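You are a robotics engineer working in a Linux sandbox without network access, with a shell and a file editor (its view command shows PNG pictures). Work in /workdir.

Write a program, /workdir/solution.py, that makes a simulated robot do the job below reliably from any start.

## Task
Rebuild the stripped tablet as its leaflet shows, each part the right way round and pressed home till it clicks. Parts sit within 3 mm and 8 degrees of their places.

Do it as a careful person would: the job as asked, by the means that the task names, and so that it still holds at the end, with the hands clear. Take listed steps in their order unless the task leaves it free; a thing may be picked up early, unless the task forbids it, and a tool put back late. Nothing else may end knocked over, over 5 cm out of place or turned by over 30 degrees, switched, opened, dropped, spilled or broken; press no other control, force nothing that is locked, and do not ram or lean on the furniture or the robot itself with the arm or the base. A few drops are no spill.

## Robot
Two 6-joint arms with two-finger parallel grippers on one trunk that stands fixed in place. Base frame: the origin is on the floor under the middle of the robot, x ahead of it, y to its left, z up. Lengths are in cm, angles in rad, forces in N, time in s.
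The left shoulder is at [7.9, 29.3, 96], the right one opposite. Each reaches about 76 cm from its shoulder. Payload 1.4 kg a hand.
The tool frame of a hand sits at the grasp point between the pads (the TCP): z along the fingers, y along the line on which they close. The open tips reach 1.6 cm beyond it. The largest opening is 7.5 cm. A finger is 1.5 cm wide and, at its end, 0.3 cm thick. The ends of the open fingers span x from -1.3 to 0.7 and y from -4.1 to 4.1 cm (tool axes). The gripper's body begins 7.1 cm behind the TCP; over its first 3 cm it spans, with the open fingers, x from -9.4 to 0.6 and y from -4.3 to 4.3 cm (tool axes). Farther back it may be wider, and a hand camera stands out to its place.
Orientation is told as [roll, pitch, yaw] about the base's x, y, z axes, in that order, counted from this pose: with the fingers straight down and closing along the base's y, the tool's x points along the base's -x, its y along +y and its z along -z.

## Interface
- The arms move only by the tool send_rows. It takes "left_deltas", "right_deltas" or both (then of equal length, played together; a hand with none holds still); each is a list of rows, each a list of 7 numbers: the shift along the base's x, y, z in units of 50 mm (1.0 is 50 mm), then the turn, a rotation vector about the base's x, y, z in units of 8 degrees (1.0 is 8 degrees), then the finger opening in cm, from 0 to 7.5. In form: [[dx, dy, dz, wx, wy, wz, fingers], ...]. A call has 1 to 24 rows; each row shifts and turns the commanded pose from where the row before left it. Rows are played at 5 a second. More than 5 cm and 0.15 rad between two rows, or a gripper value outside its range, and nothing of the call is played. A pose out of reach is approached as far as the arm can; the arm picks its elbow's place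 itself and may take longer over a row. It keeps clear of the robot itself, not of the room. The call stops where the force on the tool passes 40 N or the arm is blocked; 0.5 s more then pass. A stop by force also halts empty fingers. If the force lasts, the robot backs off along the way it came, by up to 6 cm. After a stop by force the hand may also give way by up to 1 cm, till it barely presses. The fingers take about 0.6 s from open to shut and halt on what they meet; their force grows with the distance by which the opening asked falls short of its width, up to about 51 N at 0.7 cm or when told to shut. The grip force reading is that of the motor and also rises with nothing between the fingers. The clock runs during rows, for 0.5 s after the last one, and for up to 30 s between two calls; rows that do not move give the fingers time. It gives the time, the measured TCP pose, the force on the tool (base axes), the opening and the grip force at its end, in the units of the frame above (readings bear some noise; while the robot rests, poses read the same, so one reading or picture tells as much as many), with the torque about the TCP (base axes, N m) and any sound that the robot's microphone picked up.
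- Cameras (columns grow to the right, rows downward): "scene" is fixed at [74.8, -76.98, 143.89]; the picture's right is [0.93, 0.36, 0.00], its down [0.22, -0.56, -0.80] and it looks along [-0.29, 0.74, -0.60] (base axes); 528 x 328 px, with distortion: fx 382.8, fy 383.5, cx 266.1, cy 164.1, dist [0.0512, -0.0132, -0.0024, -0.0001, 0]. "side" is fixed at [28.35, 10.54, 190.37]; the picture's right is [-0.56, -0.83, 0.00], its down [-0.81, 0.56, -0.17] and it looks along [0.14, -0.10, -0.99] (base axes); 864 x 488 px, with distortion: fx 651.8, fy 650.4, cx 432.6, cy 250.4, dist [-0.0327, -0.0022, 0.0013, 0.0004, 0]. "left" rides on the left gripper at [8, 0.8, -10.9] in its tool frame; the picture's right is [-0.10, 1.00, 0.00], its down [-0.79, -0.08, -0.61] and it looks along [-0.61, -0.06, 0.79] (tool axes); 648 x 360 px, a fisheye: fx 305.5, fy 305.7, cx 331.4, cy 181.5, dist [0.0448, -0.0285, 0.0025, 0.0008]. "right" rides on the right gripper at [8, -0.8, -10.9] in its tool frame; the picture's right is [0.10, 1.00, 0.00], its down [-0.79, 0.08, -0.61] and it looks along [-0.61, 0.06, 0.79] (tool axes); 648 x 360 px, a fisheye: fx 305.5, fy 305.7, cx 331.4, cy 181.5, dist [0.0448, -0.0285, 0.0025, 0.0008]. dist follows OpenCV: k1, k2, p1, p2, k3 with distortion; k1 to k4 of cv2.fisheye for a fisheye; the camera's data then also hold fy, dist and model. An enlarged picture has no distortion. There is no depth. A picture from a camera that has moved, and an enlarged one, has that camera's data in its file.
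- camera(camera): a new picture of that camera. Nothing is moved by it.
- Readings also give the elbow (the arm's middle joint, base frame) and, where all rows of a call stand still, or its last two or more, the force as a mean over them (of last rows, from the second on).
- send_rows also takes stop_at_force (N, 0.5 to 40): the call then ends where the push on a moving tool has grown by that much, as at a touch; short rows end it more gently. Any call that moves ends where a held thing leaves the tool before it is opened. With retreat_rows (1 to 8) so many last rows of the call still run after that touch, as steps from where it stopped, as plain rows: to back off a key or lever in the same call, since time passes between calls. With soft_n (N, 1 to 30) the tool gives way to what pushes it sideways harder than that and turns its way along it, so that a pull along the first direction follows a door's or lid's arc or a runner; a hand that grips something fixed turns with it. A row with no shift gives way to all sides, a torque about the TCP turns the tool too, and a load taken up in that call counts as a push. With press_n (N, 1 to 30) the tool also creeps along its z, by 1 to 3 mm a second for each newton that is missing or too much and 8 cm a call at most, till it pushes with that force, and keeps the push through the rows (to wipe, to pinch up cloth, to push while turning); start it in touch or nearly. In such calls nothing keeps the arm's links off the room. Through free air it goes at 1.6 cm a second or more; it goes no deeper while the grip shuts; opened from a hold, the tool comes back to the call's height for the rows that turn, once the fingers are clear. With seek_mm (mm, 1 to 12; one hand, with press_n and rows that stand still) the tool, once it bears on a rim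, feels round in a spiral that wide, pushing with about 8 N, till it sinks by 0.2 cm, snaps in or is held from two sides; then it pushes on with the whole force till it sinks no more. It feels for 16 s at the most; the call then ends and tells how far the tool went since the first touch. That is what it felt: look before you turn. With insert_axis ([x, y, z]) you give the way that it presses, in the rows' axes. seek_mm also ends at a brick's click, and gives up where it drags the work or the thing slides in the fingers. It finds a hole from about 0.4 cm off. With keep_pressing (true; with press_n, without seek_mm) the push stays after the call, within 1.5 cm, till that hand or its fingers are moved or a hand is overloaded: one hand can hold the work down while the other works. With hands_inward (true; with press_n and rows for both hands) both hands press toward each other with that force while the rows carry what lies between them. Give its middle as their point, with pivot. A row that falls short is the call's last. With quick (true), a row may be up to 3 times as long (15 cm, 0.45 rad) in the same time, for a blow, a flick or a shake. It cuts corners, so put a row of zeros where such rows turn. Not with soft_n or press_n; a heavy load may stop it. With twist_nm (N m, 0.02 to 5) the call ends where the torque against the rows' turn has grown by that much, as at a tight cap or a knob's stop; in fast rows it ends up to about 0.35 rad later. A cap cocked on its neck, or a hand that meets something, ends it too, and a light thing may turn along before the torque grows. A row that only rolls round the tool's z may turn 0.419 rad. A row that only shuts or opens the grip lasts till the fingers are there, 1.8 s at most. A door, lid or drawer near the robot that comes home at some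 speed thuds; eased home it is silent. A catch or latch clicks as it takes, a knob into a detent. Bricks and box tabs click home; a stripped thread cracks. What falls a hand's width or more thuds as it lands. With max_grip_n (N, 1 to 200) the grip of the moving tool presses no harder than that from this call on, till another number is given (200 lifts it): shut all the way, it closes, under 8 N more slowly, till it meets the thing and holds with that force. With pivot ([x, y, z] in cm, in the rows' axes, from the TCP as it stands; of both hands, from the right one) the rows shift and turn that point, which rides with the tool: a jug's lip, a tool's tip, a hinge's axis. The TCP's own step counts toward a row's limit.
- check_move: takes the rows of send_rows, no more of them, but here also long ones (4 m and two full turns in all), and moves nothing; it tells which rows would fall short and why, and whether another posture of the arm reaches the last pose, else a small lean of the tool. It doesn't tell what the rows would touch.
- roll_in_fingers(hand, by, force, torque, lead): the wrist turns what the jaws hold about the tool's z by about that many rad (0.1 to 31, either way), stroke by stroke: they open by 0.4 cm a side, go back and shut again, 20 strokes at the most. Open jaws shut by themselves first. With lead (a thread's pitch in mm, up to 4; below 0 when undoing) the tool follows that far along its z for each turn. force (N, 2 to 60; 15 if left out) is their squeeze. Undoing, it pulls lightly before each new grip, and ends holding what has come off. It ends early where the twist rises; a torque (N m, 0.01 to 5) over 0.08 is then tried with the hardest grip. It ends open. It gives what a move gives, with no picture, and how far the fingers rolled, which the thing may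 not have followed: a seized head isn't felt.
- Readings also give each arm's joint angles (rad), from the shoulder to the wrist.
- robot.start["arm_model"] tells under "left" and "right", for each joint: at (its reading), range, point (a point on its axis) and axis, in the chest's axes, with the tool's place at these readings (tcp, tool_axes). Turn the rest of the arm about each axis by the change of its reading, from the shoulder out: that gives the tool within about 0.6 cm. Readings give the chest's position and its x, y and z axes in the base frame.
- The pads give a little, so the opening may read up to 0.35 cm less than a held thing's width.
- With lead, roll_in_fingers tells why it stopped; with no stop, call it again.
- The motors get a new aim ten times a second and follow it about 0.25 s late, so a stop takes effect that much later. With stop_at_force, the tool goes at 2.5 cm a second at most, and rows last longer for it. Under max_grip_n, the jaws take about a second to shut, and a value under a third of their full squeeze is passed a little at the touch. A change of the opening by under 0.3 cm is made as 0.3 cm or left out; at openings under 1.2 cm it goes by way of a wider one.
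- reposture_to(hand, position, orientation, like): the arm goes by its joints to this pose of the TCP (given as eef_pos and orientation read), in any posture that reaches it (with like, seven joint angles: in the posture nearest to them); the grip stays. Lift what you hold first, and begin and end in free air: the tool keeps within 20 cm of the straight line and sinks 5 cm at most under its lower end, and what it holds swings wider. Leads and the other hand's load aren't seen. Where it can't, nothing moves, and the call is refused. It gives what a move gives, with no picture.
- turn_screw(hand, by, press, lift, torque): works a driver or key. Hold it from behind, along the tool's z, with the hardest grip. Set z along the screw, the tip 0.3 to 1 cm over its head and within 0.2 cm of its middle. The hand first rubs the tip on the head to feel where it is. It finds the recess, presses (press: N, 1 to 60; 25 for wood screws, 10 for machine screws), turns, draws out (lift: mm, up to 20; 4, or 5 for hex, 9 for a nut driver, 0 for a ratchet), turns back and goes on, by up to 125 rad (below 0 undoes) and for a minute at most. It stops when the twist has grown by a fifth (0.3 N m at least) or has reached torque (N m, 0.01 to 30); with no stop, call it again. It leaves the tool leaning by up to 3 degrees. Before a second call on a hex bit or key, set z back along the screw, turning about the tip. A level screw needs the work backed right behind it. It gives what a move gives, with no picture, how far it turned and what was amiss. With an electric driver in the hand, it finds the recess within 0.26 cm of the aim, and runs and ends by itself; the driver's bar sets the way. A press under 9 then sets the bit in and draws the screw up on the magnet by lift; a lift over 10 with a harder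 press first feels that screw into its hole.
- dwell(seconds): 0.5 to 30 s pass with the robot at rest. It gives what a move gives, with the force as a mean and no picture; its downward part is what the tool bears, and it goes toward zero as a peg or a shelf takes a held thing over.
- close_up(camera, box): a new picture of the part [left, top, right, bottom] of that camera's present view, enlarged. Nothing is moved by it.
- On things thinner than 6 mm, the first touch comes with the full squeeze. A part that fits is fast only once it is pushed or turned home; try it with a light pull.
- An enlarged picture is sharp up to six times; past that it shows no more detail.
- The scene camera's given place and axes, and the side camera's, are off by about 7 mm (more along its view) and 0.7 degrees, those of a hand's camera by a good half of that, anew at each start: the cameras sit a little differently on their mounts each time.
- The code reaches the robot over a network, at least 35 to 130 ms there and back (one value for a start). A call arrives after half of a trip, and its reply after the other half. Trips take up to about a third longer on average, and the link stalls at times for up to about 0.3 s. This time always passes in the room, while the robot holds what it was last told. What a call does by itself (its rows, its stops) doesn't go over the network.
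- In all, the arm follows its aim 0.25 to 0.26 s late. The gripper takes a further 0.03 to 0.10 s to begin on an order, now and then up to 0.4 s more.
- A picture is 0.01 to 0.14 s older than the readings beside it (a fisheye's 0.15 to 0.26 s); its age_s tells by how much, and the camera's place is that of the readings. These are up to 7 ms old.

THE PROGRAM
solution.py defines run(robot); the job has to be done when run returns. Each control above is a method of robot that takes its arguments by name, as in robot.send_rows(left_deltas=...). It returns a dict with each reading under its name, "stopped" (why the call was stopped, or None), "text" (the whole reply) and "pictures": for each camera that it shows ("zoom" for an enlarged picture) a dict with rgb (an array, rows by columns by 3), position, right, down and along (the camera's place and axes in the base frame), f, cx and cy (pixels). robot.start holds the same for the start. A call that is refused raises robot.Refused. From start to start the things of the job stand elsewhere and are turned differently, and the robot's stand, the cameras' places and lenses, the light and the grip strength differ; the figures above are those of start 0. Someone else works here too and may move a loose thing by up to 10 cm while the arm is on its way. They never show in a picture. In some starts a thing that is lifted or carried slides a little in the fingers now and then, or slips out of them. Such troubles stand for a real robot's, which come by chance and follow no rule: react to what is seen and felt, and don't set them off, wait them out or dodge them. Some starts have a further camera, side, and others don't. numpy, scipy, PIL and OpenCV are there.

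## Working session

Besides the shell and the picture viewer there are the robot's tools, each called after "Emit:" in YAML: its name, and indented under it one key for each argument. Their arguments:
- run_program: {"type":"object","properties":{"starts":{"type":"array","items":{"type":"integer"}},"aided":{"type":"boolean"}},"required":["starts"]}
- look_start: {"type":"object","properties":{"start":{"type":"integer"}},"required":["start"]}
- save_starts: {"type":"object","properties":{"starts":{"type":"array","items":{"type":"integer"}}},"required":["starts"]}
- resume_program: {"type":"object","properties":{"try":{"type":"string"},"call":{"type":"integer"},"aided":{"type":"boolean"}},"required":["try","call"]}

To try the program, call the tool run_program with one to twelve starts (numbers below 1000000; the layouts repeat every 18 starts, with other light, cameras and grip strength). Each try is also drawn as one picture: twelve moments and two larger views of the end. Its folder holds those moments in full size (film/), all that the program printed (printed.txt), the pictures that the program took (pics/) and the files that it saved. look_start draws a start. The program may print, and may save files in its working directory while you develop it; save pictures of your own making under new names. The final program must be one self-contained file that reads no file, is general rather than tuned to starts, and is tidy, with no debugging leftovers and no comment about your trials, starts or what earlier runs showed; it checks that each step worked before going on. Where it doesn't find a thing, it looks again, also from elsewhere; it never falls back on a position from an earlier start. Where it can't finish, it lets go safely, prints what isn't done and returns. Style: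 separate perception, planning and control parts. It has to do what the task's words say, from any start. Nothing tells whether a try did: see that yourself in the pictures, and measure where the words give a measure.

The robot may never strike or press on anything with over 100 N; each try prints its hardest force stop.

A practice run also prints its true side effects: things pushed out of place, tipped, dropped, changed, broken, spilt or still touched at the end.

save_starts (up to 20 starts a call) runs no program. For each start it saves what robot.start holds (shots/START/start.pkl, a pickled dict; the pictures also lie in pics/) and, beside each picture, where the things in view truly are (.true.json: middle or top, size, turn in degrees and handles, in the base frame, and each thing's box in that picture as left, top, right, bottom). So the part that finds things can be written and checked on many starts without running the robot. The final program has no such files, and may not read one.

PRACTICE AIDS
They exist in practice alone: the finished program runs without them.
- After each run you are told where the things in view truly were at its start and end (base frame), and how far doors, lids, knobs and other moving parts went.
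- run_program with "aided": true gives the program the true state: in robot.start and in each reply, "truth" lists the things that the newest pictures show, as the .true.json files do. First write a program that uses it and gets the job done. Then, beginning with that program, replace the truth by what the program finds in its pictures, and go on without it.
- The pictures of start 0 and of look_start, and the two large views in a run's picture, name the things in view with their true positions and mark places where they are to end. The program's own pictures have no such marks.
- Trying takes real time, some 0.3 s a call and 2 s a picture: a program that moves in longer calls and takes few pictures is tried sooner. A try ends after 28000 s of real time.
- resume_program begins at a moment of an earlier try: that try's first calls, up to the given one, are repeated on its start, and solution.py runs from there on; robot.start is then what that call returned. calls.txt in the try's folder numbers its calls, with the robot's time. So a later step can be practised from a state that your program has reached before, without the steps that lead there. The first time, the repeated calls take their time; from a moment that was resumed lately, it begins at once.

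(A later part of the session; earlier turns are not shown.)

```bash
cd /workdir; ls; wc -l src/*; cat src/60_job.py
```

```text
__pycache__
a.out
alltrue.txt
am.py
an1.py
an10.py
an11.py
an2.py
an3.py
an4.py
an5.py
an6.py
an7.py
an8.py
an9.py
b.out
ba.py
build.py
cal1.py
cal2.py
common.py
core.py
dev.py
devlib.py
e1.py
e10.py
e11.py
e12.py
e13.py
e14.py
e15.py
e16.py
e17.py
e18.py
e19.py
e2.py
e20.py
e21.py
e22.py
e23.py
e24.py
e25.py
e26.py
e27.py
e28.py
e29.py
e3.py
e30.py
e31.py
e32.py
e33.py
e34.py
e35.py
e36.py
e37.py
e38.py
e38b.py
e38c.py
e38d.py
e38e.py
e39.py
e4.py
e40.py
e41.py
e42.py
e5.py
e6.py
e7.py
e8.py
e9.py
ed.py
endv.py
exp_near.py
exp_pick1.py
final_028.py
fz.out
geo.py
hb.out
hb.pkl
hb.py
hb2.py
hb3.py
hb4.py
hk_95.py
hk_drop.py
hk_kick.py
hk_motor.py
hk_opts.py
layouts.pkl
lg.py
mont.py
pics
plt.py
runs
shots
show.py
sm.py
solution.py
src
src_020
src_022
src_026
src_027
src_029
src_031
src_034
src_036
src_038
src_042
start0
sx.py
t1.py
t10.py
t11.py
t12.py
t13.py
t14.py
t15.py
t16.py
t17.py
t18.py
t19.py
t2.py
t20.py
t21.py
t22.py
t23.py
t24.py
t25.py
t26.py
t27.py
t28.py
t3.py
t30.py
t31.py
t32.py
t33.py
t34.py
t35.py
t36.py
t37.py
t38.py
t39.py
t4.py
t40.py
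t41.py
t42.py
t43.py
t44.py
t45.py
t46.pkl
t46.py
t47.py
t48.py
t49.py
t5.py
t50.py
t51.py
t52.py
t53.py
t54.py
t55.py
t56.py
t57.py
t58.py
t59.py
t6.py
t60.py
t61.py
t62.py
t63.py
t64.py
t65.py
t66.py
t67.py
t68.pkl
t68.py
t69.py
t7.py
t70.py
t8.py
t9.py
v
vt.py
xlib.py
   115 src/00_head.py
   284 src/10_catalogue.py
   510 src/20_vision.py
   319 src/25_scene.py
    87 src/30_kinematics.py
   349 src/35_planner.py
   237 src/40_arm.py
   473 src/50_skills.py
   435 src/60_job.py
  2809 total


# ============================================================================
# Job
# ============================================================================

SETTLED = 0.11          # a part may be let go when no corner is farther off its seat than this
PRESSABLE = 0.135       # ... and pressed when none is farther off than this, so that it clears the guide walls
STROKES = 12, 18, 24, 30, 36    # the ever firmer pushes that take a part home
ATTEMPTS = 30
MISHAPS = Setback, np.linalg.LinAlgError, cv2.error, ValueError
LOOKOUTS = (30, 99, -5), (39, 103, 20)      # x, z and lean in degrees of a hand that overlooks the table


class Job(Skills):
    """The leaflet's steps, each checked before the next is begun."""

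    def __init__(self, robot):
        super().__init__(robot)
        self.robot = robot
        self.cameras = [name for name in ("side", "scene") if name in robot.start["pictures"]]
        self.worker = None      # the hand that handled a part last
        self.oddities = []      # what a search has seen on the shell and the trays, and can't account for
        self.left, self.trouble = list(SEATS), None

    # -- finding things

    def enlarged(self, camera, overview, centre, radius):
        """A camera's close-up of a place on the mat; None if that is out of its view."""
        square = np.c_[rounded(*centre[:2], 2 * radius, 2 * radius), np.full(4, MAT_TOP + 0.5)]
        uv = np.clip(overview.project(apply(inv(overview.told), square)), 0, overview.shape[::-1])
        if np.ptp(uv, axis=0).min() < 20:
            return None
        view = np.r_[uv.min(0), uv.max(0)].round().astype(int).tolist()
        return self.masked(camera, self.robot.close_up(camera=camera, box=view)["pictures"]["zoom"])

    def masked(self, camera, data):
        """A camera's picture, without the fingers if it rides on a hand."""
        picture = Picture(data)
        for arm in self.arms:
            if arm.side == camera:
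                hide_hand(picture, arm.mount, arm.width)
        return picture

    def overviews(self, hands=False):
        """Pictures of the whole table as (camera, picture): the fixed cameras', then the hands' if wanted."""
        for arm in self.arms:
            if not arm.parked:
                self.park(arm)
        for camera in self.cameras:
            yield camera, Picture(self.robot.camera(camera=camera)["pictures"][camera])
        for arm in self.arms if hands else ():
            for x, z, degrees in LOOKOUTS:
                arm.parked = False
                arm.glide(arm.chain.solve(pose((x, arm.chain.points[0, 1] * 0.6, z), leaning(0, np.radians(degrees)))), 4.0)
                yield arm.side, self.masked(arm.side, self.robot.camera(camera=arm.side)["pictures"][arm.side])
            self.park(arm)

    def locate(self, name):
        """The pose of the shell, a tray or the cover, from the first camera that shows it well."""
        group = [(MODELS[name], np.eye(4))]
        group += [(MODELS[kind], flat(x, y, PEDESTAL)) for kind, x, y in TRAYS.get(name, []) if kind != "battery"]
        height = MAT_TOP + {"shell": SHELL_FLOOR, "cover": 0}.get(name, TRAY_FLOOR)
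        yaws = np.radians(np.arange(-180, 180, 5) if name == "cover" else np.arange(-150, -29, 5))
        best = 0.0, None
        for camera, overview in self.overviews(hands=True):
            tilt = 0.03 if camera in self.cameras else 0.08
            for _, T in search(overview, overview.told, group, np.array([50, 8, height]), 48, yaws, 2):
                picture = self.enlarged(camera, overview, T[:3, 3], group[0][0].radius + 3)
                for flip in (0, np.pi)[:1 + (name == "cover")] if picture else ():
                    guess = inv(picture.told) @ T @ flat(0, 0, 0, flip)
                    result = fit(picture, group, guess, (2, 2, 2, tilt, tilt, 0.1), slack=1.5)
                    TRACE("locate " + name + " " + camera, None, picture, [(m, result.pose @ P) for m, P in group], [], result)  # DEV
                    score = result.score * (name != "cover" or likeness(picture, MODELS[name], result.pose) > 0.25)
                    if score > best[0] and result.count > 100:
                        best = score, levelled(at_height(picture.told @ result.pose, picture.told, height))
                if best[0] > 0.55:
                    return best[1]
        if best[0] < 0.35:
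            raise Setback(f"the {name} was not found")
        return best[1]

    def survey(self):
        """Find the shell, the trays, the cover and the batteries."""
        for name in ("shell", *TRAYS):
            self.scene.add_base(name, self.insist(self.locate, name))
        self.scene.add("cover", self.shell, inv(self.shell.pose) @ self.insist(self.locate, "cover"), False)
        self.planner.choose_berth()
        batteries = [self.scene.add("battery", self.shell, np.eye(4), False) for _ in range(2)]
        for battery in batteries:
            battery.lost = True
        candidates = self.insist(self.scan, batteries[0])
        for arm in self.arms:
            self.insist(self.calibrate, arm)
        for battery in batteries:
            self.confirm(battery, candidates)

    def insist(self, action, *arguments):
        """Do something, again after a setback."""
        for _ in range(2):
            try:
                return action(*arguments)
            except MISHAPS:
                LOG("   SETBACK", __import__("traceback").format_exc()[-200:])  # DEV
                continue
        return action(*arguments)

    def scan(self, thing):
        """Where the fixed cameras' close-ups show things like a lost one, the likeliest first."""
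        found = []
        for camera, overview in self.overviews():
            for x, y in itertools.product((-42, -14, 14, 42), (-6, 16)):
                centre = apply(self.scene.mat, (x, y, 0))
                picture = self.enlarged(camera, overview, centre, 20)
                found += self.scene.hunt(picture, picture.told, thing, centre, 16, False) if picture else []
        return distinct(found, 4.5)[:5]

    def calibrate(self, arm):
        """Find where the arm's camera sits relative to its fingertips, and the shell relative to both."""
        pictures, side = [], np.sign(arm.chain.points[0, 1])
        for x, y in ((-5, -4), (-8, -1), (-3, 0), (-6, 2), (0, -4), (-9, -4)):
            vantage = self.planner.vantage(apply(self.shell.pose, (x * side, y, 0)), self.shell, 22, [arm])
            self.go(arm, vantage[1], self.shell, OPEN)
            pictures.append(arm.picture())
            mount = find_fingertips(pictures, arm.mount, arm.width) if len(pictures) > 2 else None
            if mount is not None:
                LOG("   mount", arm.side, mount[:3, 3] - arm.mount[:3, 3])  # DEV
                arm.mount = mount
                break
        else:
            raise Setback(f"the {arm.side} hand's camera does not show its fingertips")
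        if not self.view(arm, self.shell, 7.0)[1]:
            if not self.look_at(self.shell.pose[:3, 3], self.shell, 32, WIDE_VIEW, arms=[arm])[2]:
                raise Setback("the shell does not show to the hand")

    def look_for(self, thing, place, distance, reach, **choice):
        """Look for a lost thing round a place with a hand's camera. Returns the best find's quality and pose.
        A find doesn't count where the thing has been missed again and again."""
        anchor, point = self.scene.nearest_anchor(place), np.r_[place[:2, 3], MAT_TOP + 0.5]
        try:
            view = WIDE_VIEW if thing.model.radius > 4 else CLOSE_VIEW
            arm, picture, grounded = self.look_at(point, anchor, distance, view, **choice)
        except Setback:
            return 0.0, None
        if grounded:
            self.oddities.append(self.scene.oddity(picture, arm.camera(anchor), anchor))
            LOG("   oddity %.3f" % self.oddities[-1][0], self.oddities[-1][1][:3, 3])  # DEV
        for quality, T in self.scene.hunt(picture, arm.camera(anchor), thing, point, reach):
            if sum(apart(T, haunt) < 3 for haunt in thing.haunts[1:]) < 3:
                return quality, T
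        return 0.0, None

    def confirm(self, thing, candidates, reach=5.0, **choice):
        """Take a close look at likely places of a lost thing, till one of them holds it.
        One that seems to stand on edge is looked in the face, to tell its top from its underside."""
        distance = 20 + 0.6 * thing.model.radius
        while candidates:
            quality, T = self.look_for(thing, candidates.pop(0), distance, reach, **choice)
            if quality > 0.5 and abs(T[2, 2]) < 0.85:
                second = self.look_for(thing, T, distance, 2.0, normal=T[:3, 2])
                quality, T = second if second[0] > 0.58 else (quality, T)
            if quality > 0.58:
                LOG("   found", thing.kind, "%.2f" % quality, T[:3, 3], "yaw %.0f tilt %.0f" % (np.degrees(yaw_of(T)), np.degrees(tilt_of(T))))  # DEV
                thing.rest(self.scene.nearest_anchor(T), T, False)
                return True
        return False

    def find(self, thing):
        """Look for a lost thing where it was and round there, then over the whole mat. False if it isn't found."""
        def sweep(places, distance):
            for place in places:
                _, T = self.look_for(thing, place, distance, 10.0)
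                if T is not None and self.confirm(thing, [T]):
                    return True
            return False

        def probe():
            places = distinct([oddity for oddity in self.oddities if oddity[0] > 0.04], 2.5)[:3]
            return any(self.confirm(thing, [place], 2.5, normal=0.3 * turn((0, 0, angle))[:, 0])
                       for place in places for angle in np.radians((0, 45, -45, 90)))

        thing.haunts.append(thing.pose)
        self.oddities.clear()
        centres = distinct(list(enumerate(thing.haunts[:1] + thing.haunts[-1:])), 5.0)
        near = [T @ flat(0, 0, 0, angle) @ flat(radius, 0) for T in map(levelled, centres)
                for radius, angle in ((0, 0), *((9, k * np.pi / 3) for k in range(6)))]
        mat = [self.scene.mat @ flat(x, y) for x in range(-48, 49, 12) for y in (-12, -1, 10, 21)]
        mat.sort(key=lambda T: apart(T, thing.haunts[0]))
        if sweep(near, 26) or probe() or self.confirm(thing, self.scan(thing)) or sweep(mat, 26):
            return True
        del thing.haunts[1:]
        return sweep(near, 21) or probe()

    # -- the steps

    def carry(self, thing, goal, allowed, aside=False):
        """Take a thing one leg of its way to the goal."""
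        if thing.toppled:
            return self.put_down(thing) if thing.holder else self.right(thing)
        held = thing.holder and Hold(0, thing.holder, Grip(0, inv(thing.local), thing.holder.width + 0.15), None, None)
        starts = [held] if held else self.planner.holds(thing, thing.pose, thing.anchor, True)
        effort = min((start.cost + start.grip.cost for start in starts), default=np.inf)
        if effort > 4.5:
            cost, shift = self.planner.haul(thing)
            LOG("   haul %.1f against %.1f" % (cost, effort), shift)  # DEV
            if cost + 1.5 + 3 * thing.shifts < effort:
                return self.drag(thing, shift)
        route = self.planner.route(thing, goal, starts, aside)
        if held and not route:
            return self.put_down(thing)
        if not route:
            nearer = min(self.arms, key=lambda arm: self.planner.stretch(goal[:3, 3], [arm]))
            shift = self.planner.haul(thing, [nearer])[1]
            if shift is not None and thing.shifts < 5:
                return self.drag(thing, shift)
            thing.lost = True
            raise Setback(f"the {thing.kind} is out of reach")
        start, end, anchor, final = route
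        LOG("   route", start.arm.side, "cost %.1f + %.1f" % (start.cost, end.cost), "pitch %.0f" % np.degrees(tilt_of(start.grip.hand @ pose(rot=DOWN))), "at", start.grip.hand[:3, 3], "w %.1f open %.1f" % (start.grip.width, end.opening), start.opening, "final" if final else unstep(inv(self.shell.pose) @ end.pose), "tilt %.2f" % tilt_of(end.pose))  # DEV
        if not held:
            self.pick(start, thing)
            now = self.planner.hold(start.arm, thing, start.grip._replace(hand=inv(thing.local)), end.pose, anchor, False)
            if now is None or now.cost > end.cost + 2:
                return      # it sits otherwise in the fingers than was planned for
        self.worker = self.place(end, thing, anchor, allowed if final else 0.4 + 0.08 * thing.model.radius, final and thing.kind == "cover")

    def right(self, thing):
        """Take one step towards setting a toppled part upright."""
        def effort(plan):
            return plan[0].cost if plan else np.inf

        plan, bearable = self.planner.righting(thing, True), 6 + 4 * thing.shifts
        if effort(plan) > bearable:
            plan = min(plan, self.planner.righting(thing, False), key=effort)
            shift = self.planner.haul(thing)[1] if effort(plan) > bearable + 3 else None
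            thing.shifts += shift is None
            if shift is not None:
                return self.drag(thing, shift)
        if plan is None:
            raise Setback(f"the {thing.kind} has toppled out of reach")
        LOG("   righting", plan[0].arm.side, "cost %.1f" % plan[0].cost, "tilt %.0f ->" % np.degrees(tilt_of(thing.pose)), "%.0f" % np.degrees(tilt_of(plan[1] @ inv(plan[0].grip.hand))), "hand tilt %.0f -> %.0f" % tuple(np.degrees(tilt_of(H @ pose(rot=DOWN))) for H in (thing.pose @ plan[0].grip.hand, plan[1])), "w %.1f at" % plan[0].grip.width, plan[1][:3, 3])  # DEV
        self.turn_back(thing, *plan)

    def put_down(self, thing):
        """Lay a held thing down right where it is."""
        arm, anchor = thing.holder, thing.anchor
        T = lifted(thing.pose, -self.scene.clearance(thing, thing.pose))
        with contextlib.suppress(Setback):
            arm.glide(arm.belief.joints(lifted(T, 0.5) @ inv(thing.local), anchor))
            arm.sink(0.9, True)
        arm.fingers(arm.width + 1.2)
        thing.rest(anchor, T, False)
        arm.sink(-2.0)

    def in_the_way(self, thing):
        """Whether a loose thing lies on the shell, on its berth or on top of another part."""
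        if self.planner.on_berth(thing.model, thing.pose):
            return True
        others = [t for t in self.scene.lying([thing]) if t.kind not in TRAYS and t.kind != "battery"]
        skip = [t for t in self.scene.things if t not in others or t.pose[2, 3] > thing.pose[2, 3] - 0.1 and t.kind != "shell"]
        return self.scene.under(thing.model, thing.pose, skip, 0.3).max() > MAT_TOP

    def persist(self, thing, action, attempts=ATTEMPTS):
        """Repeat an action on a thing till it says that it is done, getting over setbacks."""
        self.planner.snags.clear()
        for _ in range(attempts):
            self.errand = None
            try:
                self.follow_creep()
                if thing.holder:
                    self.check_grip(thing.holder, thing)
                if thing.lost and not self.find(thing):
                    self.trouble = f"the {thing.kind} was not found"
                    return False
                if action():
                    return True
            except MISHAPS as setback:
                LOG("   SETBACK", setback if isinstance(setback, Setback) else __import__("traceback").format_exc())  # DEV
                self.trouble = str(setback)
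                self.planner.snags += [self.errand] if self.errand else []
        return False

    def clear_batteries(self):
        """Move batteries that are in the way onto the mat."""
        goal = self.shell.pose @ flat(0, -1.2)
        for battery in [t for t in self.scene.things if t.kind == "battery" and not t.fixed]:
            def clear():
                if battery.holder or self.in_the_way(battery):
                    return self.carry(battery, goal, 0.6, aside=True)
                return True

            LOG("== clear battery", battery.pose[:3, 3])  # DEV
            self.persist(battery, clear)

    def move_shell(self, goal, top, y):
        """Slide the shell to a goal in short strokes, by a fingertip on the thing that is on top:
        at y on its middle line or, if the shell slews, towards the end that lags."""
        def look(arm, limit=2.5):
            self.view(arm, self.shell, 10.0, limit=limit)

        def step_on():
            shift = (goal[:3, 3] - self.shell.pose[:3, 3]) * (1, 1, 0)
            distance, slew = np.linalg.norm(shift), yaw_of(inv(goal) @ self.shell.pose)
            LOG("   shell at", unstep(inv(self.scene.mat) @ self.shell.pose))  # DEV
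            if distance < min(4.0, 2 + 6 * abs(slew)):
                return True
            x = -6.0 * np.sign(slew * shift @ goal[:3, 1]) * (abs(slew) > 0.12)
            arm, went = self.slide(top, [[(x, y)], [(0, y)]], shift * min(1, 5 / distance), 10, look)
            self.scene.move_anchor(self.shell, pose(went) @ self.shell.pose, 1.5)
            look(arm, 0.0)

        self.persist(top, step_on, 7)

    def home(self, seat):
        """A seat's pose, as the shell and the main board now lie."""
        frame = self.shell.pose
        if seat.kind in ON_MAIN_BOARD:
            frame = self.scene.first("main board").pose @ inv(flat(*SEATS[0].at))
        return frame @ flat(*seat.at)

    def fit_part(self, seat):
        """Bring a part to its seat and press it home. False if that failed."""
        spare = [t for t in self.scene.things if t.kind == seat.kind and not t.fixed]
        thing = min(spare, key=lambda t: apart(t.pose, self.home(seat)) + 100 * t.lost)
        slack = 1.5 if seat.kind in ("heat sink", "ribbon", "cover") else 1.0
        spots, leniency = HANDLING[seat.kind].spots, 1.0
        tried = []      # for each press since the part was laid down, whether it clicked
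        self.ear.forget()

        def step_on():
            nonlocal leniency
            if self.ear.strays and not thing.holder:
                return self.refasten(thing)
            home = self.home(seat)
            off = np.inf if thing.holder or thing.toppled else misfit(thing.model, thing.pose, home) / slack
            if self.ear.latched and off < 0.45:
                return self.check_seated(thing, seat)
            exhausted = len(tried) > len(spots) + any(tried)
            if self.ear.clicks and exhausted and not any(tried[1:]) and off < SETTLED:
                self.refasten(thing)    # it clicked before and goes no deeper, so it was another part that popped
                return self.check_seated(thing, seat)
            if exhausted or off > (SETTLED if tried else PRESSABLE * leniency):
                leniency = min(leniency + 0.2 * (off < 0.5 and not tried), 1.8)
                tried.clear()
                self.ear.latched = False
                return self.carry(thing, lifted(home, PROUD), SETTLED * slack)
            thing.firm, clicks = True, self.ear.clicks
            self.worker = self.press(thing, spots[len(tried) % len(spots)], STROKES[:4 + bool(tried)], self.worker)
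            tried.append(self.ear.clicks > clicks)
            if not self.ear.latched:
                self.look_over(thing)

        CHECKPOINT(self, "== fit " + seat.kind)  # DEV
        self.trouble = "it did not click home"
        return self.persist(thing, step_on)

    def refasten(self, thing):
        """Something has popped loose while a part was handled: press its neighbours till one clicks."""
        def gap(other):
            beyond = np.abs(apply(inv(other.pose) @ thing.pose, thing.model.points)[:, :2]) - other.model.size[:2] / 2
            return np.linalg.norm(np.maximum(beyond, 0), axis=1).min()

        def bare(other):
            return self.scene.ground(other.pose[None, :3, 3])[0] < other.pose[2, 3] + other.model.high[2] + 0.02

        neighbours = [t for t in self.scene.things if t.fixed and gap(t) < 2.5 and bare(t)]
        clicks = self.ear.clicks
        for other in sorted(neighbours, key=gap)[:3]:
            self.ear.latched = False
            LOG("   refasten", other.kind)  # DEV
            self.press(other, HANDLING[other.kind].spots[0], STROKES[:4], self.worker)
            if self.ear.latched:
                break
        self.ear.forget()
        self.ear.clicks = clicks

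    def look_over(self, thing, sure=False):
        """See how a part lies after it has been pressed. Returns how well it showed."""
        if thing.kind == "cover":
            thing.firm = False
            return self.watch(self.worker, thing)
        return self.observe(self.worker, thing, sure=sure)

    def check_seated(self, thing, seat):
        """After a click, see that the part lies in its seat; if in doubt, look again from above."""
        home = self.home(seat)
        thing.rest(self.shell, home, True)
        thing.fixed = self.look_over(thing, True) > 0.6 and misfit(thing.model, thing.pose, home) < 0.3
        if not thing.fixed and thing.kind != "cover":
            thing.rest(self.shell, home, True)
            self.worker = self.look_at(home[:3, 3], self.shell, 19)[0]
            if self.look_over(thing) < 0.75 and misfit(thing.model, thing.pose, home) < 0.6:
                thing.rest(self.shell, home, True)
        home = self.home(seat)
        LOG("   DONE", seat.kind, REPORT(self, thing, home))  # DEV
        thing.fixed = misfit(thing.model, thing.pose, home) < 0.3
        if thing.fixed:
            thing.rest(self.shell, levelled(home @ step(0.6 * unstep(inv(home) @ thing.pose)), home[2, 3]), True)
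        self.ear.latched = False
        return thing.fixed

    def finish(self):
        """Let go of everything and take the hands clear."""
        for arm in self.arms:
            try:
                for thing in [t for t in self.scene.things if t.holder is arm]:
                    self.put_down(thing)
                if not arm.parked:
                    self.park(arm)
            except Setback as setback:
                print(f"The {arm.side} hand could not be taken clear: {setback}.")

    def run(self):
        try:
            if not self.scene.things:
                self.survey()
            CHECKPOINT(self, "surveyed")  # DEV
            self.clear_batteries()
            self.move_shell(self.planner.berth, self.scene.bases["shell"], -3)
            while self.left and self.fit_part(self.left[0]):
                del self.left[0]
            if not self.left and apart(self.shell.pose, self.scene.mat) > 3:
                self.move_shell(self.scene.mat, self.scene.first("cover"), 0)
        except MISHAPS as setback:
            self.trouble = str(setback)
        finally:
            self.finish()
        if self.left:
            print(f"Not done ({self.trouble}): {', '.join(seat.kind for seat in self.left)}.")
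        else:
            print("Done: every part has clicked home.")


def run(robot):
    Job(robot).run()
```

```bash
cd /workdir; cat src/50_skills.py
```

```text
Tolerance = namedtuple("Tolerance", "along across height tilt yaw")     # across is the way the fingers close
WIDE_VIEW = [150, 0, 510, 220]
PARKING = 26, 48, 96            # x, distance from the middle, z


class Skills:
    """What the hands can do with a thing, each under the eye of their cameras."""

    def __init__(self, robot):
        self.scene, self.ear = Scene(), Ear()
        self.arms = [Arm(robot, side, self.ear) for side in ("left", "right")]
        self.planner = Planner(self.scene, self.arms)
        self.errand = None      # the arm that set out last, and the hand's pose that it made for

    @property
    def shell(self):
        return self.scene.bases["shell"].anchor

    def other(self, arm):
        return self.arms[arm is self.arms[0]]

    # -- getting about

    def park(self, arm):
        x, y, z = PARKING
        y *= np.sign(arm.chain.points[0, 1])
        arm.synchronise()
        above = lifted(arm.tool, np.clip(86 - arm.tool[2, 3], 0, 8))
        arm.travel(arm.chain.solve(above), arm.chain.solve(pose((x, y, z), leaning(np.sign(y) * 0.7, 0))))
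        arm.parked = True

    def load(self, arm):
        return next((thing for thing in self.scene.things if thing.holder is arm), None)

    def cruising_height(self, arm, here, hand, anchor):
        """How high the fingertips must be for the hand and its load to pass over all between two poses."""
        load = self.load(arm)
        body = [BULK, *(BLADE + (0, side * (max(arm.width, arm.opening) / 2 + 0.5), 0) for side in (-1, 1))]
        body = np.vstack(body + ([apply(load.local, load.model.skin[::3])] if load else []))
        start, end = (arm.belief.joints(lifted(T, 3), anchor) for T in (here, hand))
        height = MAT_TOP + 1.0
        for q in np.linspace(start, end, int(np.abs(end - start).max() / 0.06 + apart(here, hand) / 3) + 2):
            T = arm.belief.hand(q, anchor)
            points = apply(T, body)
            height = max(height, T[2, 3] + (self.scene.ceiling(points, 2.2) - points[:, 2]).max())
        return height + (1.3 + 0.06 * load.model.radius if load else 2.5)

    def surface(self, arm, anchor):
        """Raise the fingertips over whatever lies between them."""
        tips = arm.hand(anchor)[None, :3, 3]
        depth = self.scene.ceiling(tips, 0.5)[0] + 0.3 - tips[0, 2]
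        if depth > 0:
            arm.sink(-depth - 0.4)

    def go(self, arm, hand, anchor, opening, alone=True):
        """Take the hand to a pose, low over whatever is on the way."""
        self.errand = arm, hand
        if alone and not self.other(arm).parked:
            self.park(self.other(arm))
        arm.synchronise()
        if abs(opening - arm.opening) > 0.3:
            self.surface(arm, anchor)
        arm.opening = opening
        here, arm.parked = arm.hand(anchor), False
        if apart(here, hand) > 2.5 or angle_between(here, hand) > 0.3:
            height = self.cruising_height(arm, here, hand, anchor)
            ends = [lifted(T, max(0, height - T[2, 3])) for T in (here, hand)]
            arm.travel(*(arm.belief.joints(T, anchor) for T in ends), 2.8 if self.load(arm) else 4.0)
            if hand[2, 3] > height - 0.3:
                return
        elif hand[2, 3] > here[2, 3] + 1:
            return arm.travel(*(arm.belief.joints(T, anchor) for T in (lifted(here, hand[2, 3] - here[2, 3]), hand)))
        self.glide(arm, hand, anchor)

    def glide(self, arm, hand, anchor):
        tool = arm.belief.tool(hand, anchor)
        if arm.chain.inverse(tool)[1] < 0.3:
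            raise Setback("out of reach")
        arm.glide(arm.chain.solve(tool))

    def servo(self, arm, anchor, look, target, point, tolerance, hover=0.0, tries=14, done=lambda: False):
        """Look and step till a point of the hand (in its own frame) is where target() wants it, or till done().
        With `hover` it ends that much higher, on the arc along which the shoulder will lower it."""
        gain, last, misses = np.ones(6), np.zeros(6), []
        for count in range(tries + 1):
            look()
            if done():
                return
            tool = arm.belief.tool(target(), anchor, q=arm.q)
            if arm.chain.inverse(tool)[1] < 0.3:
                raise Setback("out of reach")
            goal, lever = arm.chain.solve(tool), arm.lever(anchor, point)
            spin = arm.chain.jacobian(arm.q)[3:]
            if np.linalg.norm(np.r_[lever[:2], 8 * spin] @ (goal - arm.q)) > (2.8 if hover else 1.2):
                raise Setback("the work is not where it was")
            across = unit(arm.tool[:3, 1] * (1, 1, 0))
            weights = np.vstack([np.cross(across, (0, 0, 1)) @ lever / tolerance.along, across @ lever / tolerance.across,
                                 spin[:2] / tolerance.tilt, spin[2] / tolerance.yaw])
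            if hover:
                weights -= np.outer(weights[:, 1], lever[2] / lever[2, 1])
            error, excess = weights @ (goal - arm.q), lever[2] @ (arm.q - goal) - hover
            LOG("      servo", (error * (tolerance.along, tolerance.across, tolerance.tilt, tolerance.tilt, tolerance.yaw)).round(3), "z %.2f" % excess, "|e| %.1f" % np.linalg.norm(error))  # DEV
            level = abs(excess) < tolerance.height * (1 + 0.04 * count)
            if count == tries and hover and np.linalg.norm(error) > 4:
                raise Setback("the hand can't be steered to its place")
            if np.linalg.norm(error) < 1.2 + 0.05 * count and level or count == tries:
                return
            misses.append(np.linalg.norm(error))
            if hover and len(misses) > 3 and min(misses[-4:]) > max(2.0, 0.75 * max(misses[-4:])):
                hover, excess, level, misses = hover + 0.3, excess - 0.3, False, []     # something may be in the way
            steps, wrist = np.zeros(6), weights[:, 3:]
            steps[3:] = np.linalg.solve(wrist.T @ wrist + 100 * np.eye(3), wrist.T @ error)
            strayed = abs(excess) > 1.5 or abs(goal[2] - arm.q[2]) > 0.05
            if np.linalg.norm(error - weights @ steps) > 0.9 + 0.04 * count or strayed:
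                goal[1] += hover / lever[2, 1]
                arm.glide(goal)
                gain, last = np.ones(6), np.zeros(6)
                if np.abs(arm.q - goal).max() > 0.08:
                    raise Setback("the hand has met something")
            elif not level:
                sunk = arm.sink(excess)
                if hover and excess > 0.5 and sunk < 0.2 * excess:
                    raise Setback("the hand has met something")
            else:
                stuck = (steps * last > 0) & (np.abs(steps) > 0.6 * np.abs(last))
                gain, last = np.where(stuck, np.minimum(1.6 * gain, 3.0), 1.0), steps
                arm.nudge(steps + np.clip((gain - 1) * steps, -0.005, 0.005))

    # -- looking

    def view(self, arm, anchor, reach, skip=(), box=CLOSE_VIEW, limit=2.5):
        """Take a picture and tell the arm where it is. Returns the picture and whether the anchor showed.
        A surprise is looked at twice, as the arm may have been swaying. If it stays and is beyond
        the limit, it is the anchor that has moved."""
        jumps = []
        while len(jumps) < 2:
            picture = arm.picture(box)
            sighting = self.scene.sight(arm, picture, anchor, skip, reach)
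            if sighting is None:
                return picture, False
            (hand, covariance), believed = sighting, arm.hand(anchor)
            jumps.append((hand - believed)[:2, 3])
            jump, doubt = np.linalg.norm(jumps[-1]), arm.belief.doubt(arm.q, anchor)[:2].max()
            if jump < 3 * doubt:
                break
            LOG("   JUMP", unstep(inv(believed) @ hand), "doubt %.2f" % doubt)  # DEV
            arm.dwell(0.7)
        else:
            sway = np.linalg.norm(jumps[1] - jumps[0])
            covariance = covariance + np.diag(np.repeat([sway, sway / 25], 3) ** 2)
            jump = max(0, jump - 2 * sway)
            anchor.jolt(jump)
        if arm.belief.knows(anchor) and jump + 8 * abs(yaw_of(hand @ inv(believed))) > limit * (1 + doubt):
            self.scene.move_anchor(anchor, believed @ inv(hand) @ anchor.pose, 1.0)
            raise Setback("the shell or a tray has moved")
        arm.belief.note(arm.q, anchor, hand, covariance)
        return picture, True

    def follow_creep(self):
        """Guess the shell's or a tray's pose anew when many small pushes have added up."""
        for arm, base in itertools.product(self.arms, self.scene.bases.values()):
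            T = arm.hand(Anchor(base.pose)) @ inv(arm.hand(base.anchor)) @ base.pose
            if misfit(base.model, T, base.pose) > 4:
                LOG("   CREPT", base.kind, unstep(inv(base.pose) @ T))  # DEV
                self.scene.move_anchor(base.anchor, T, 0)
                base.anchor.renew()

    def observe(self, arm, thing, reach=3.0, sure=False):
        """Take a picture and update where a lying thing is, and the hand with it. Returns how well it showed.
        One that doesn't show is looked for, unless it is sure to be where it was."""
        picture, grounded = self.view(arm, thing.anchor, reach, [thing])
        score, local, firm = self.scene.track(arm, picture, thing, grounded)
        if score < 0.6 and not sure:
            thing.lost = True
            found = self.scene.hunt(picture, arm.camera(thing.anchor), thing, thing.pose[:3, 3],
                                    max(4.0, 0.7 * reach), score < 0.45)
            if found and found[0][0] > max(0.55, score + 0.1):
                thing.rest(thing.anchor, found[0][1], False)
                score, local, firm = self.scene.track(arm, picture, thing, grounded)
            if score < 0.45:
                raise Setback(f"the {thing.kind} is not where it was")
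        if score > 0.45:
            thing.local, thing.firm, thing.lost = local, firm, False
            self.check_way(arm, picture, thing)
        return score

    def inspect(self, arm, thing):
        """Take a picture and update where the hand is, and a held thing in it."""
        self.check_grip(arm, thing)
        picture, _ = self.view(arm, thing.anchor, 4.0 * (thing.kind != "cover"))
        result = self.scene.measure(arm, picture, thing, thing.grasped, (0.08, 0.08, 0.02, 0.02, 0.02, 0.04), 0.2)
        if result.score < 0.6 or misfit(thing.model, result.pose, thing.grasped) > 0.12:
            loose = self.scene.measure(arm, picture, thing, thing.grasped, (0.5, 0.5, 0.15, 0.15, 0.15, 0.1), 0.9)
            if loose.score > max(0.45, result.score + 0.03):
                LOG("   SLID", unstep(inv(thing.grasped) @ loose.pose))  # DEV
                result, thing.grasped = loose, loose.pose
        if result.score > 0.45:
            thing.local = result.pose
            self.check_way(arm, picture, thing)

    def watch(self, arm, thing):
        """Update where the cover is, which hides the shell from the hand above it, by the other hand's view."""
        eye = self.other(arm)
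        if eye.parked:
            self.go(eye, self.planner.post(eye), self.shell, OPEN, alone=False)
            eye.relax()
        picture, _ = self.view(eye, self.shell, 3.0)

        def best_fit(guesses):
            return max((self.scene.measure(eye, picture, thing, inv(self.shell.pose) @ T, (1, 1, 0.5, 0.05, 0.05, 0.05), slack)
                        for T in guesses for slack in (0.4, 1.5)), key=lambda r: r.score)

        result = best_fit([thing.pose])
        if result.score < 0.55:
            yaws = yaw_of(thing.pose) + np.linspace(-0.2, 0.2, 5)
            found = search(picture, eye.camera(self.shell), [(thing.model, np.eye(4))], thing.pose[:3, 3], 8, yaws, 3)
            result = best_fit([thing.pose] + [T for _, T in found])
        if result.score < 0.4:
            raise Setback(f"the {thing.kind} does not show")
        if thing.holder:
            noise = np.diag(np.repeat([0.01, 0.001], 3) ** 2)
            arm.belief.note(arm.q, self.shell, self.shell.pose @ result.pose @ inv(thing.local), noise)
        else:
            thing.local = result.pose
        LOG("   watch", unstep(result.pose), TRUTH(thing))  # DEV
        self.check_way(eye, picture, thing)
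        return result.score

    def check_way(self, arm, picture, thing):
        """Turn a thing's pose half round if its print keeps showing that way."""
        if thing.kind in SYMMETRY or thing.toppled:
            return
        vote = way_round(picture, thing.model, inv(arm.camera(thing.anchor)) @ thing.pose)
        thing.doubts = thing.doubts + 1 if vote < -0.15 else 0
        LOG("   WAY %.2f" % vote, thing.kind) if vote < 0.1 else 0  # DEV
        if thing.doubts >= 3:
            thing.local = thing.grasped = thing.local @ flat(0, 0, 0, np.pi)
            thing.doubts = 0
            raise Setback(f"the {thing.kind} is the other way round")

    def check_grip(self, arm, thing):
        if abs(arm.width - thing.width) > 0.3:
            arm.fingers(0)
        if arm.width < min(HANDLING[thing.kind].size or thing.model.size[:2]) - 0.55:
            thing.rest(thing.anchor, levelled(thing.pose, MAT_TOP), False)
            thing.lost = True
            raise Setback(f"the {thing.kind} is not in the fingers")

    def look_at(self, point, anchor, distance, box=CLOSE_VIEW, **choice):
        """Take a hand to where it sees a point. Returns the arm, its picture and whether the anchor showed."""
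        vantage = self.planner.vantage(point, anchor, distance, **choice)
        if vantage is None:
            raise Setback("nowhere to look from")
        arm, hand = vantage
        self.go(arm, hand, anchor, OPEN)
        return arm, *self.view(arm, anchor, 11.0, box=box)

    # -- handling

    def pick(self, hold, thing):
        """Close the fingers on a thing, and find how it sits in them."""
        arm, grip, anchor, model = hold.arm, hold.grip, thing.anchor, thing.model
        planned = hold.pose @ grip.hand
        hover, gap = thing.top - apply(planned, BLADE[:4])[:, 2].min() + 0.5, (hold.opening - grip.width) / 2
        middle = np.array([-FINGER_END / 2, 0, 0])

        def target():
            swing = turn((0, 0, yaw_of(thing.pose @ inv(hold.pose))))
            return pose(apply(thing.pose @ inv(hold.pose), planned[:3, 3]), swing @ planned[:3, :3])

        def look(reach=3.0):
            self.observe(arm, thing, reach)
            if misfit(model, thing.pose, hold.pose) > 2.0 or tilt_of(thing.pose @ inv(hold.pose)) > 0.22:
                raise Setback(f"the {thing.kind} has moved")

        self.go(arm, lifted(target(), hover + 3), anchor, hold.opening)
        look(11.0)
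        now = self.planner.hold(arm, thing, grip, thing.pose, anchor, True)
        if now is None or now.cost > hold.cost + 3:
            raise Setback(f"the {thing.kind} can't be taken as planned")
        self.glide(arm, lifted(target(), hover), anchor)
        tilt, along = min(0.06, 0.15 / grip.width), 0.12 if thing.kind == "motor" else 0.2
        self.servo(arm, anchor, look, target, middle, Tolerance(along, min(0.2, 0.4 * gap), 0.3, tilt, 0.04), hover)
        excess, tips = arm.hand(anchor)[2, 3] - target()[2, 3], fingertips(target(), hold.opening)
        if (self.scene.ground(tips, [thing]) - tips[:, 2]).max() > -0.08:
            arm.sink(excess + 0.35, True)     # a thin part on flat ground is taken with the tips on that ground
        else:
            arm.sink(excess)
            self.servo(arm, anchor, look, lambda: lifted(target(), -0.09), middle,
                       Tolerance(1.6 * along, 0.25, 0.2, 2 * tilt, 0.08), tries=5)
        self.close(arm, thing, hold)
        arm.sink(-0.9)
        self.check_grip(arm, thing)

    def close(self, arm, thing, hold):
        arm.fingers(0, max_grip_n=40 if thing.kind == "cover" else 22)
        try:
            if abs(arm.width - hold.grip.width + 0.1) > 0.4:
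                raise Setback(f"the fingers missed the {thing.kind}")
            hand = arm.hand(thing.anchor)
            across = unit(hand[:3, 1] * (1, 1, 0))
            centred = pose(across * (across @ (hand[:3, 3] - thing.pose[:3, 3]))) @ thing.pose
            thing.rest(thing.anchor, centred, thing.firm)
            self.observe(arm, thing, sure=True)
        except Setback:
            arm.fingers(hold.opening)
            arm.sink(-1.5)
            raise
        thing.local = thing.grasped = inv(arm.hand(thing.anchor)) @ thing.pose
        thing.holder, thing.width, thing.haunts = arm, arm.width, []
        LOG("   closed w %.2f" % arm.width, "tips at", inv(thing.local)[:3, 3])  # DEV

    def place(self, hold, thing, anchor, allowed, watched=False):
        """Put a held thing down at the hold's pose, with no corner farther off than allowed.
        One that its seat catches is let go at once, since lifting it would lift the shell."""
        arm, model = hold.arm, thing.model
        thing.anchor, floor = anchor, apply(hold.pose, model.corners)[:, 2].min()
        tips = fingertips(hold.pose @ inv(thing.local), arm.width)
        drop = np.clip((self.scene.ground(tips) - tips[:, 2]).max(), 0, 0.5)    # the fingertips land first by so much
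        goal, hover = lifted(hold.pose, drop), 0.5 + 0.03 * model.radius
        tolerance = Tolerance(0.45 * allowed, 0.45 * allowed, 0.22, min(0.05, max(0.2, 0.4 * allowed) / model.radius),
                              0.4 * allowed / model.radius)

        def target():
            return goal @ inv(thing.local)

        def gap():
            return apply(thing.pose, model.corners)[:, 2].min() - floor - drop

        def look():
            self.watch(arm, thing) if watched else self.inspect(arm, thing)

        def caught():
            return self.ear.latched and gap() < 0.3

        def land():
            for leniency in (1, 1.1, 1.2, 1.3, 4):
                self.servo(arm, anchor, look, target, thing.local[:3, 3], tolerance, hover, done=caught)
                for _ in range(0 if caught() else 3):
                    arm.sink(gap() + 0.13 + 1.5 * arm.belief.doubt(arm.q, anchor)[2], True)
                    look()
                    LOG("   landed", unstep(inv(goal) @ thing.pose), "gap %.2f drop %.2f" % (gap(), drop))  # DEV
                    if gap() < 0.13:
                        break
                if caught() or misfit(model, thing.pose, goal) < allowed * leniency:
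                    return
                arm.sink(gap() - hover)
            raise Setback(f"the {thing.kind} could not be laid in its place")

        if watched:
            self.inspect(arm, thing)
        doubt = arm.belief.doubt(arm.belief.joints(target(), anchor), anchor)[2]
        self.go(arm, lifted(target(), hover + (4.5 if watched else min(2.5, 1.2 + 3 * doubt))), anchor, 0.0)
        look()
        self.glide(arm, lifted(target(), hover), anchor)
        try:
            land()
        except Setback:
            if not caught():
                raise
        T = levelled(thing.pose, floor)
        arm.fingers(hold.opening)
        thing.rest(anchor, T, thing.kind != "cover")
        anchor.jolt(0.1)
        arm.sink(HANDLING[thing.kind].tips - model.high[2] - 0.9)
        self.watch(arm, thing) if watched else self.observe(arm, thing)
        LOG("   lies", unstep(inv(levelled(goal, floor)) @ thing.pose))  # DEV
        return arm

    def turn_back(self, thing, hold, hand, anchor):
        """Take a toppled part, turn the hand to a pose low over the mat and let it go there."""
        arm = hold.arm
        self.pick(hold, thing)
        thing.anchor = anchor
        self.go(arm, lifted(hand, 2.5), anchor, 0.0)
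        self.inspect(arm, thing)
        self.glide(arm, lifted(hand, 0.8), anchor)
        arm.sink(1.0, True)
        self.check_grip(arm, thing)
        thing.rest(anchor, thing.pose, False)
        thing.lost = True
        arm.fingers(arm.width + 1.5)
        arm.sink(-2.5)

    def touch(self, poke, thing, point, look, precision):
        """Set closed fingers lightly on a point of a thing."""
        arm, anchor = poke.arm, thing.anchor
        offset = pose(-point()) @ poke.hand

        def target():
            return pose(point()) @ offset

        near = apart(arm.hand(anchor), target()) < 2.5
        if near:
            self.surface(arm, anchor)
            arm.fingers(0)
        self.go(arm, lifted(target(), 0.8 if near else 3.0), anchor, 0.0)
        if not near:
            look()
            self.glide(arm, lifted(target(), 0.8), anchor)
        self.servo(arm, anchor, look, target, poke.tip, Tolerance(precision, precision, 0.45, 0.1, 0.2), 0.8)
        arm.sink(arm.hand(anchor)[2, 3] - target()[2, 3] + 0.35, True)
        return -arm.lever(anchor, poke.tip)[2] / STIFFNESS      # the aim's offset for each newton downwards

    def press(self, thing, spot, forces, prefer):
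        """Push a thing down at a spot in short, ever firmer strokes till it clicks."""
        def point():
            return apply(thing.pose, (*spot, thing.model.height(np.array([spot], float))[0]))

        def look():
            self.view(poke.arm, thing.anchor, 3.0)

        poke = self.planner.poke(thing, point(), max(forces), prefer)
        if poke is None:
            raise Setback(f"the {thing.kind} is out of reach")
        arm, clicks = poke.arm, self.ear.clicks
        newton = self.touch(poke, thing, point, look, min(0.3, 0.15 * thing.model.size[:2].min()))
        base = arm.q + arm.lead(SHOULDER)
        try:
            arm.ramp(base + 5 * newton, 2)
            for force in itertools.takewhile(lambda _: self.ear.clicks == clicks, forces):
                aims = [base + share * newton for share in (0.5 * force, force, force, force, 0.5 * force, 5)]
                arm.send(aims, quick=True)
                LOG("   pushed", force, "lag %.1f" % np.linalg.norm(arm.chain.forward(aims[1])[:3, 3] - arm.tool[:3, 3]), "tip", apply(inv(thing.pose) @ arm.hand(thing.anchor), poke.tip))  # DEV
            arm.ramp(arm.rest(), 2)
            arm.sink(-1.2)
        except Setback:     # the arm could push no harder and has drawn back
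            self.planner.snags.append(self.errand)
            thing.anchor.jolt(1.0)
        thing.anchor.jolt(0.4)
        return arm

    def slide(self, thing, choices, shift, force, look):
        """Move a thing along under a fingertip, set on the handiest spot of the first
        choice that has any within reach. Returns the arm and how far the fingertip went."""
        for spots in choices:
            spots = np.c_[spots, thing.model.height(np.array(spots, float))]
            pokes = [(self.planner.poke(thing, apply(thing.pose, spot), force, shift=shift), spot) for spot in spots]
            poke, spot = min(pokes, key=lambda item: item[0].cost if item[0] else np.inf)
            if poke:
                break
        else:
            raise Setback(f"the {thing.kind} is out of reach")
        arm, anchor = poke.arm, thing.anchor
        LOG("   slide", thing.kind, arm.side, "spot", spot, "shift", shift, "pitch %.0f" % np.degrees(tilt_of(poke.hand @ pose(rot=DOWN))))  # DEV
        newton = self.touch(poke, thing, lambda: apply(thing.pose, spot), lambda: look(arm), 0.35)
        start = arm.hand(anchor)
        goal = arm.belief.joints(pose(shift) @ start, anchor)
        drag = 0.5 * unit(shift) @ arm.lever(anchor, poke.tip) / STIFFNESS      # against the friction on the ground
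        arm.ramp(arm.q + arm.lead(SHOULDER) + force * newton, 3)
        arm.glide(goal, 0.6, force * (newton + drag))
        for _ in range(3):
            went = (apply(arm.hand(anchor), poke.tip) - apply(start, poke.tip))
            LOG("   went", went, "hand turned", rotvec(arm.hand(anchor)[:3, :3] @ start[:3, :3].T), "lag", arm.aim - arm.q)  # DEV
            if np.linalg.norm(shift - went) < 0.8:
                break
            arm.ramp(arm.aim + goal - arm.q, 4)
        went = (apply(arm.hand(anchor), poke.tip) - apply(start, poke.tip)) * (1, 1, 0)
        arm.ramp(arm.rest(), 2)
        arm.sink(-2.0)
        return arm, went

    def drag(self, thing, shift):
        """Slide a loose thing to where it can be taken."""
        grid = np.array(list(itertools.product((-1, 0, 1), repeat=2)))
        choices = [np.unique(grid * np.maximum(thing.model.size[:2] / 2 - inset, 0), axis=0) for inset in (1.3, 0.55)]
        arm, went = self.slide(thing, choices, shift, 6, lambda arm: self.observe(arm, thing))
        thing.rest(thing.anchor, pose(went) @ thing.pose, False)
        thing.shifts += 1
        self.observe(arm, thing)
        LOG("   dragged to", thing.pose[:3, 3], "yaw %.0f tilt %.0f" % (np.degrees(yaw_of(thing.pose)), np.degrees(tilt_of(thing.pose))))  # DEV
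```

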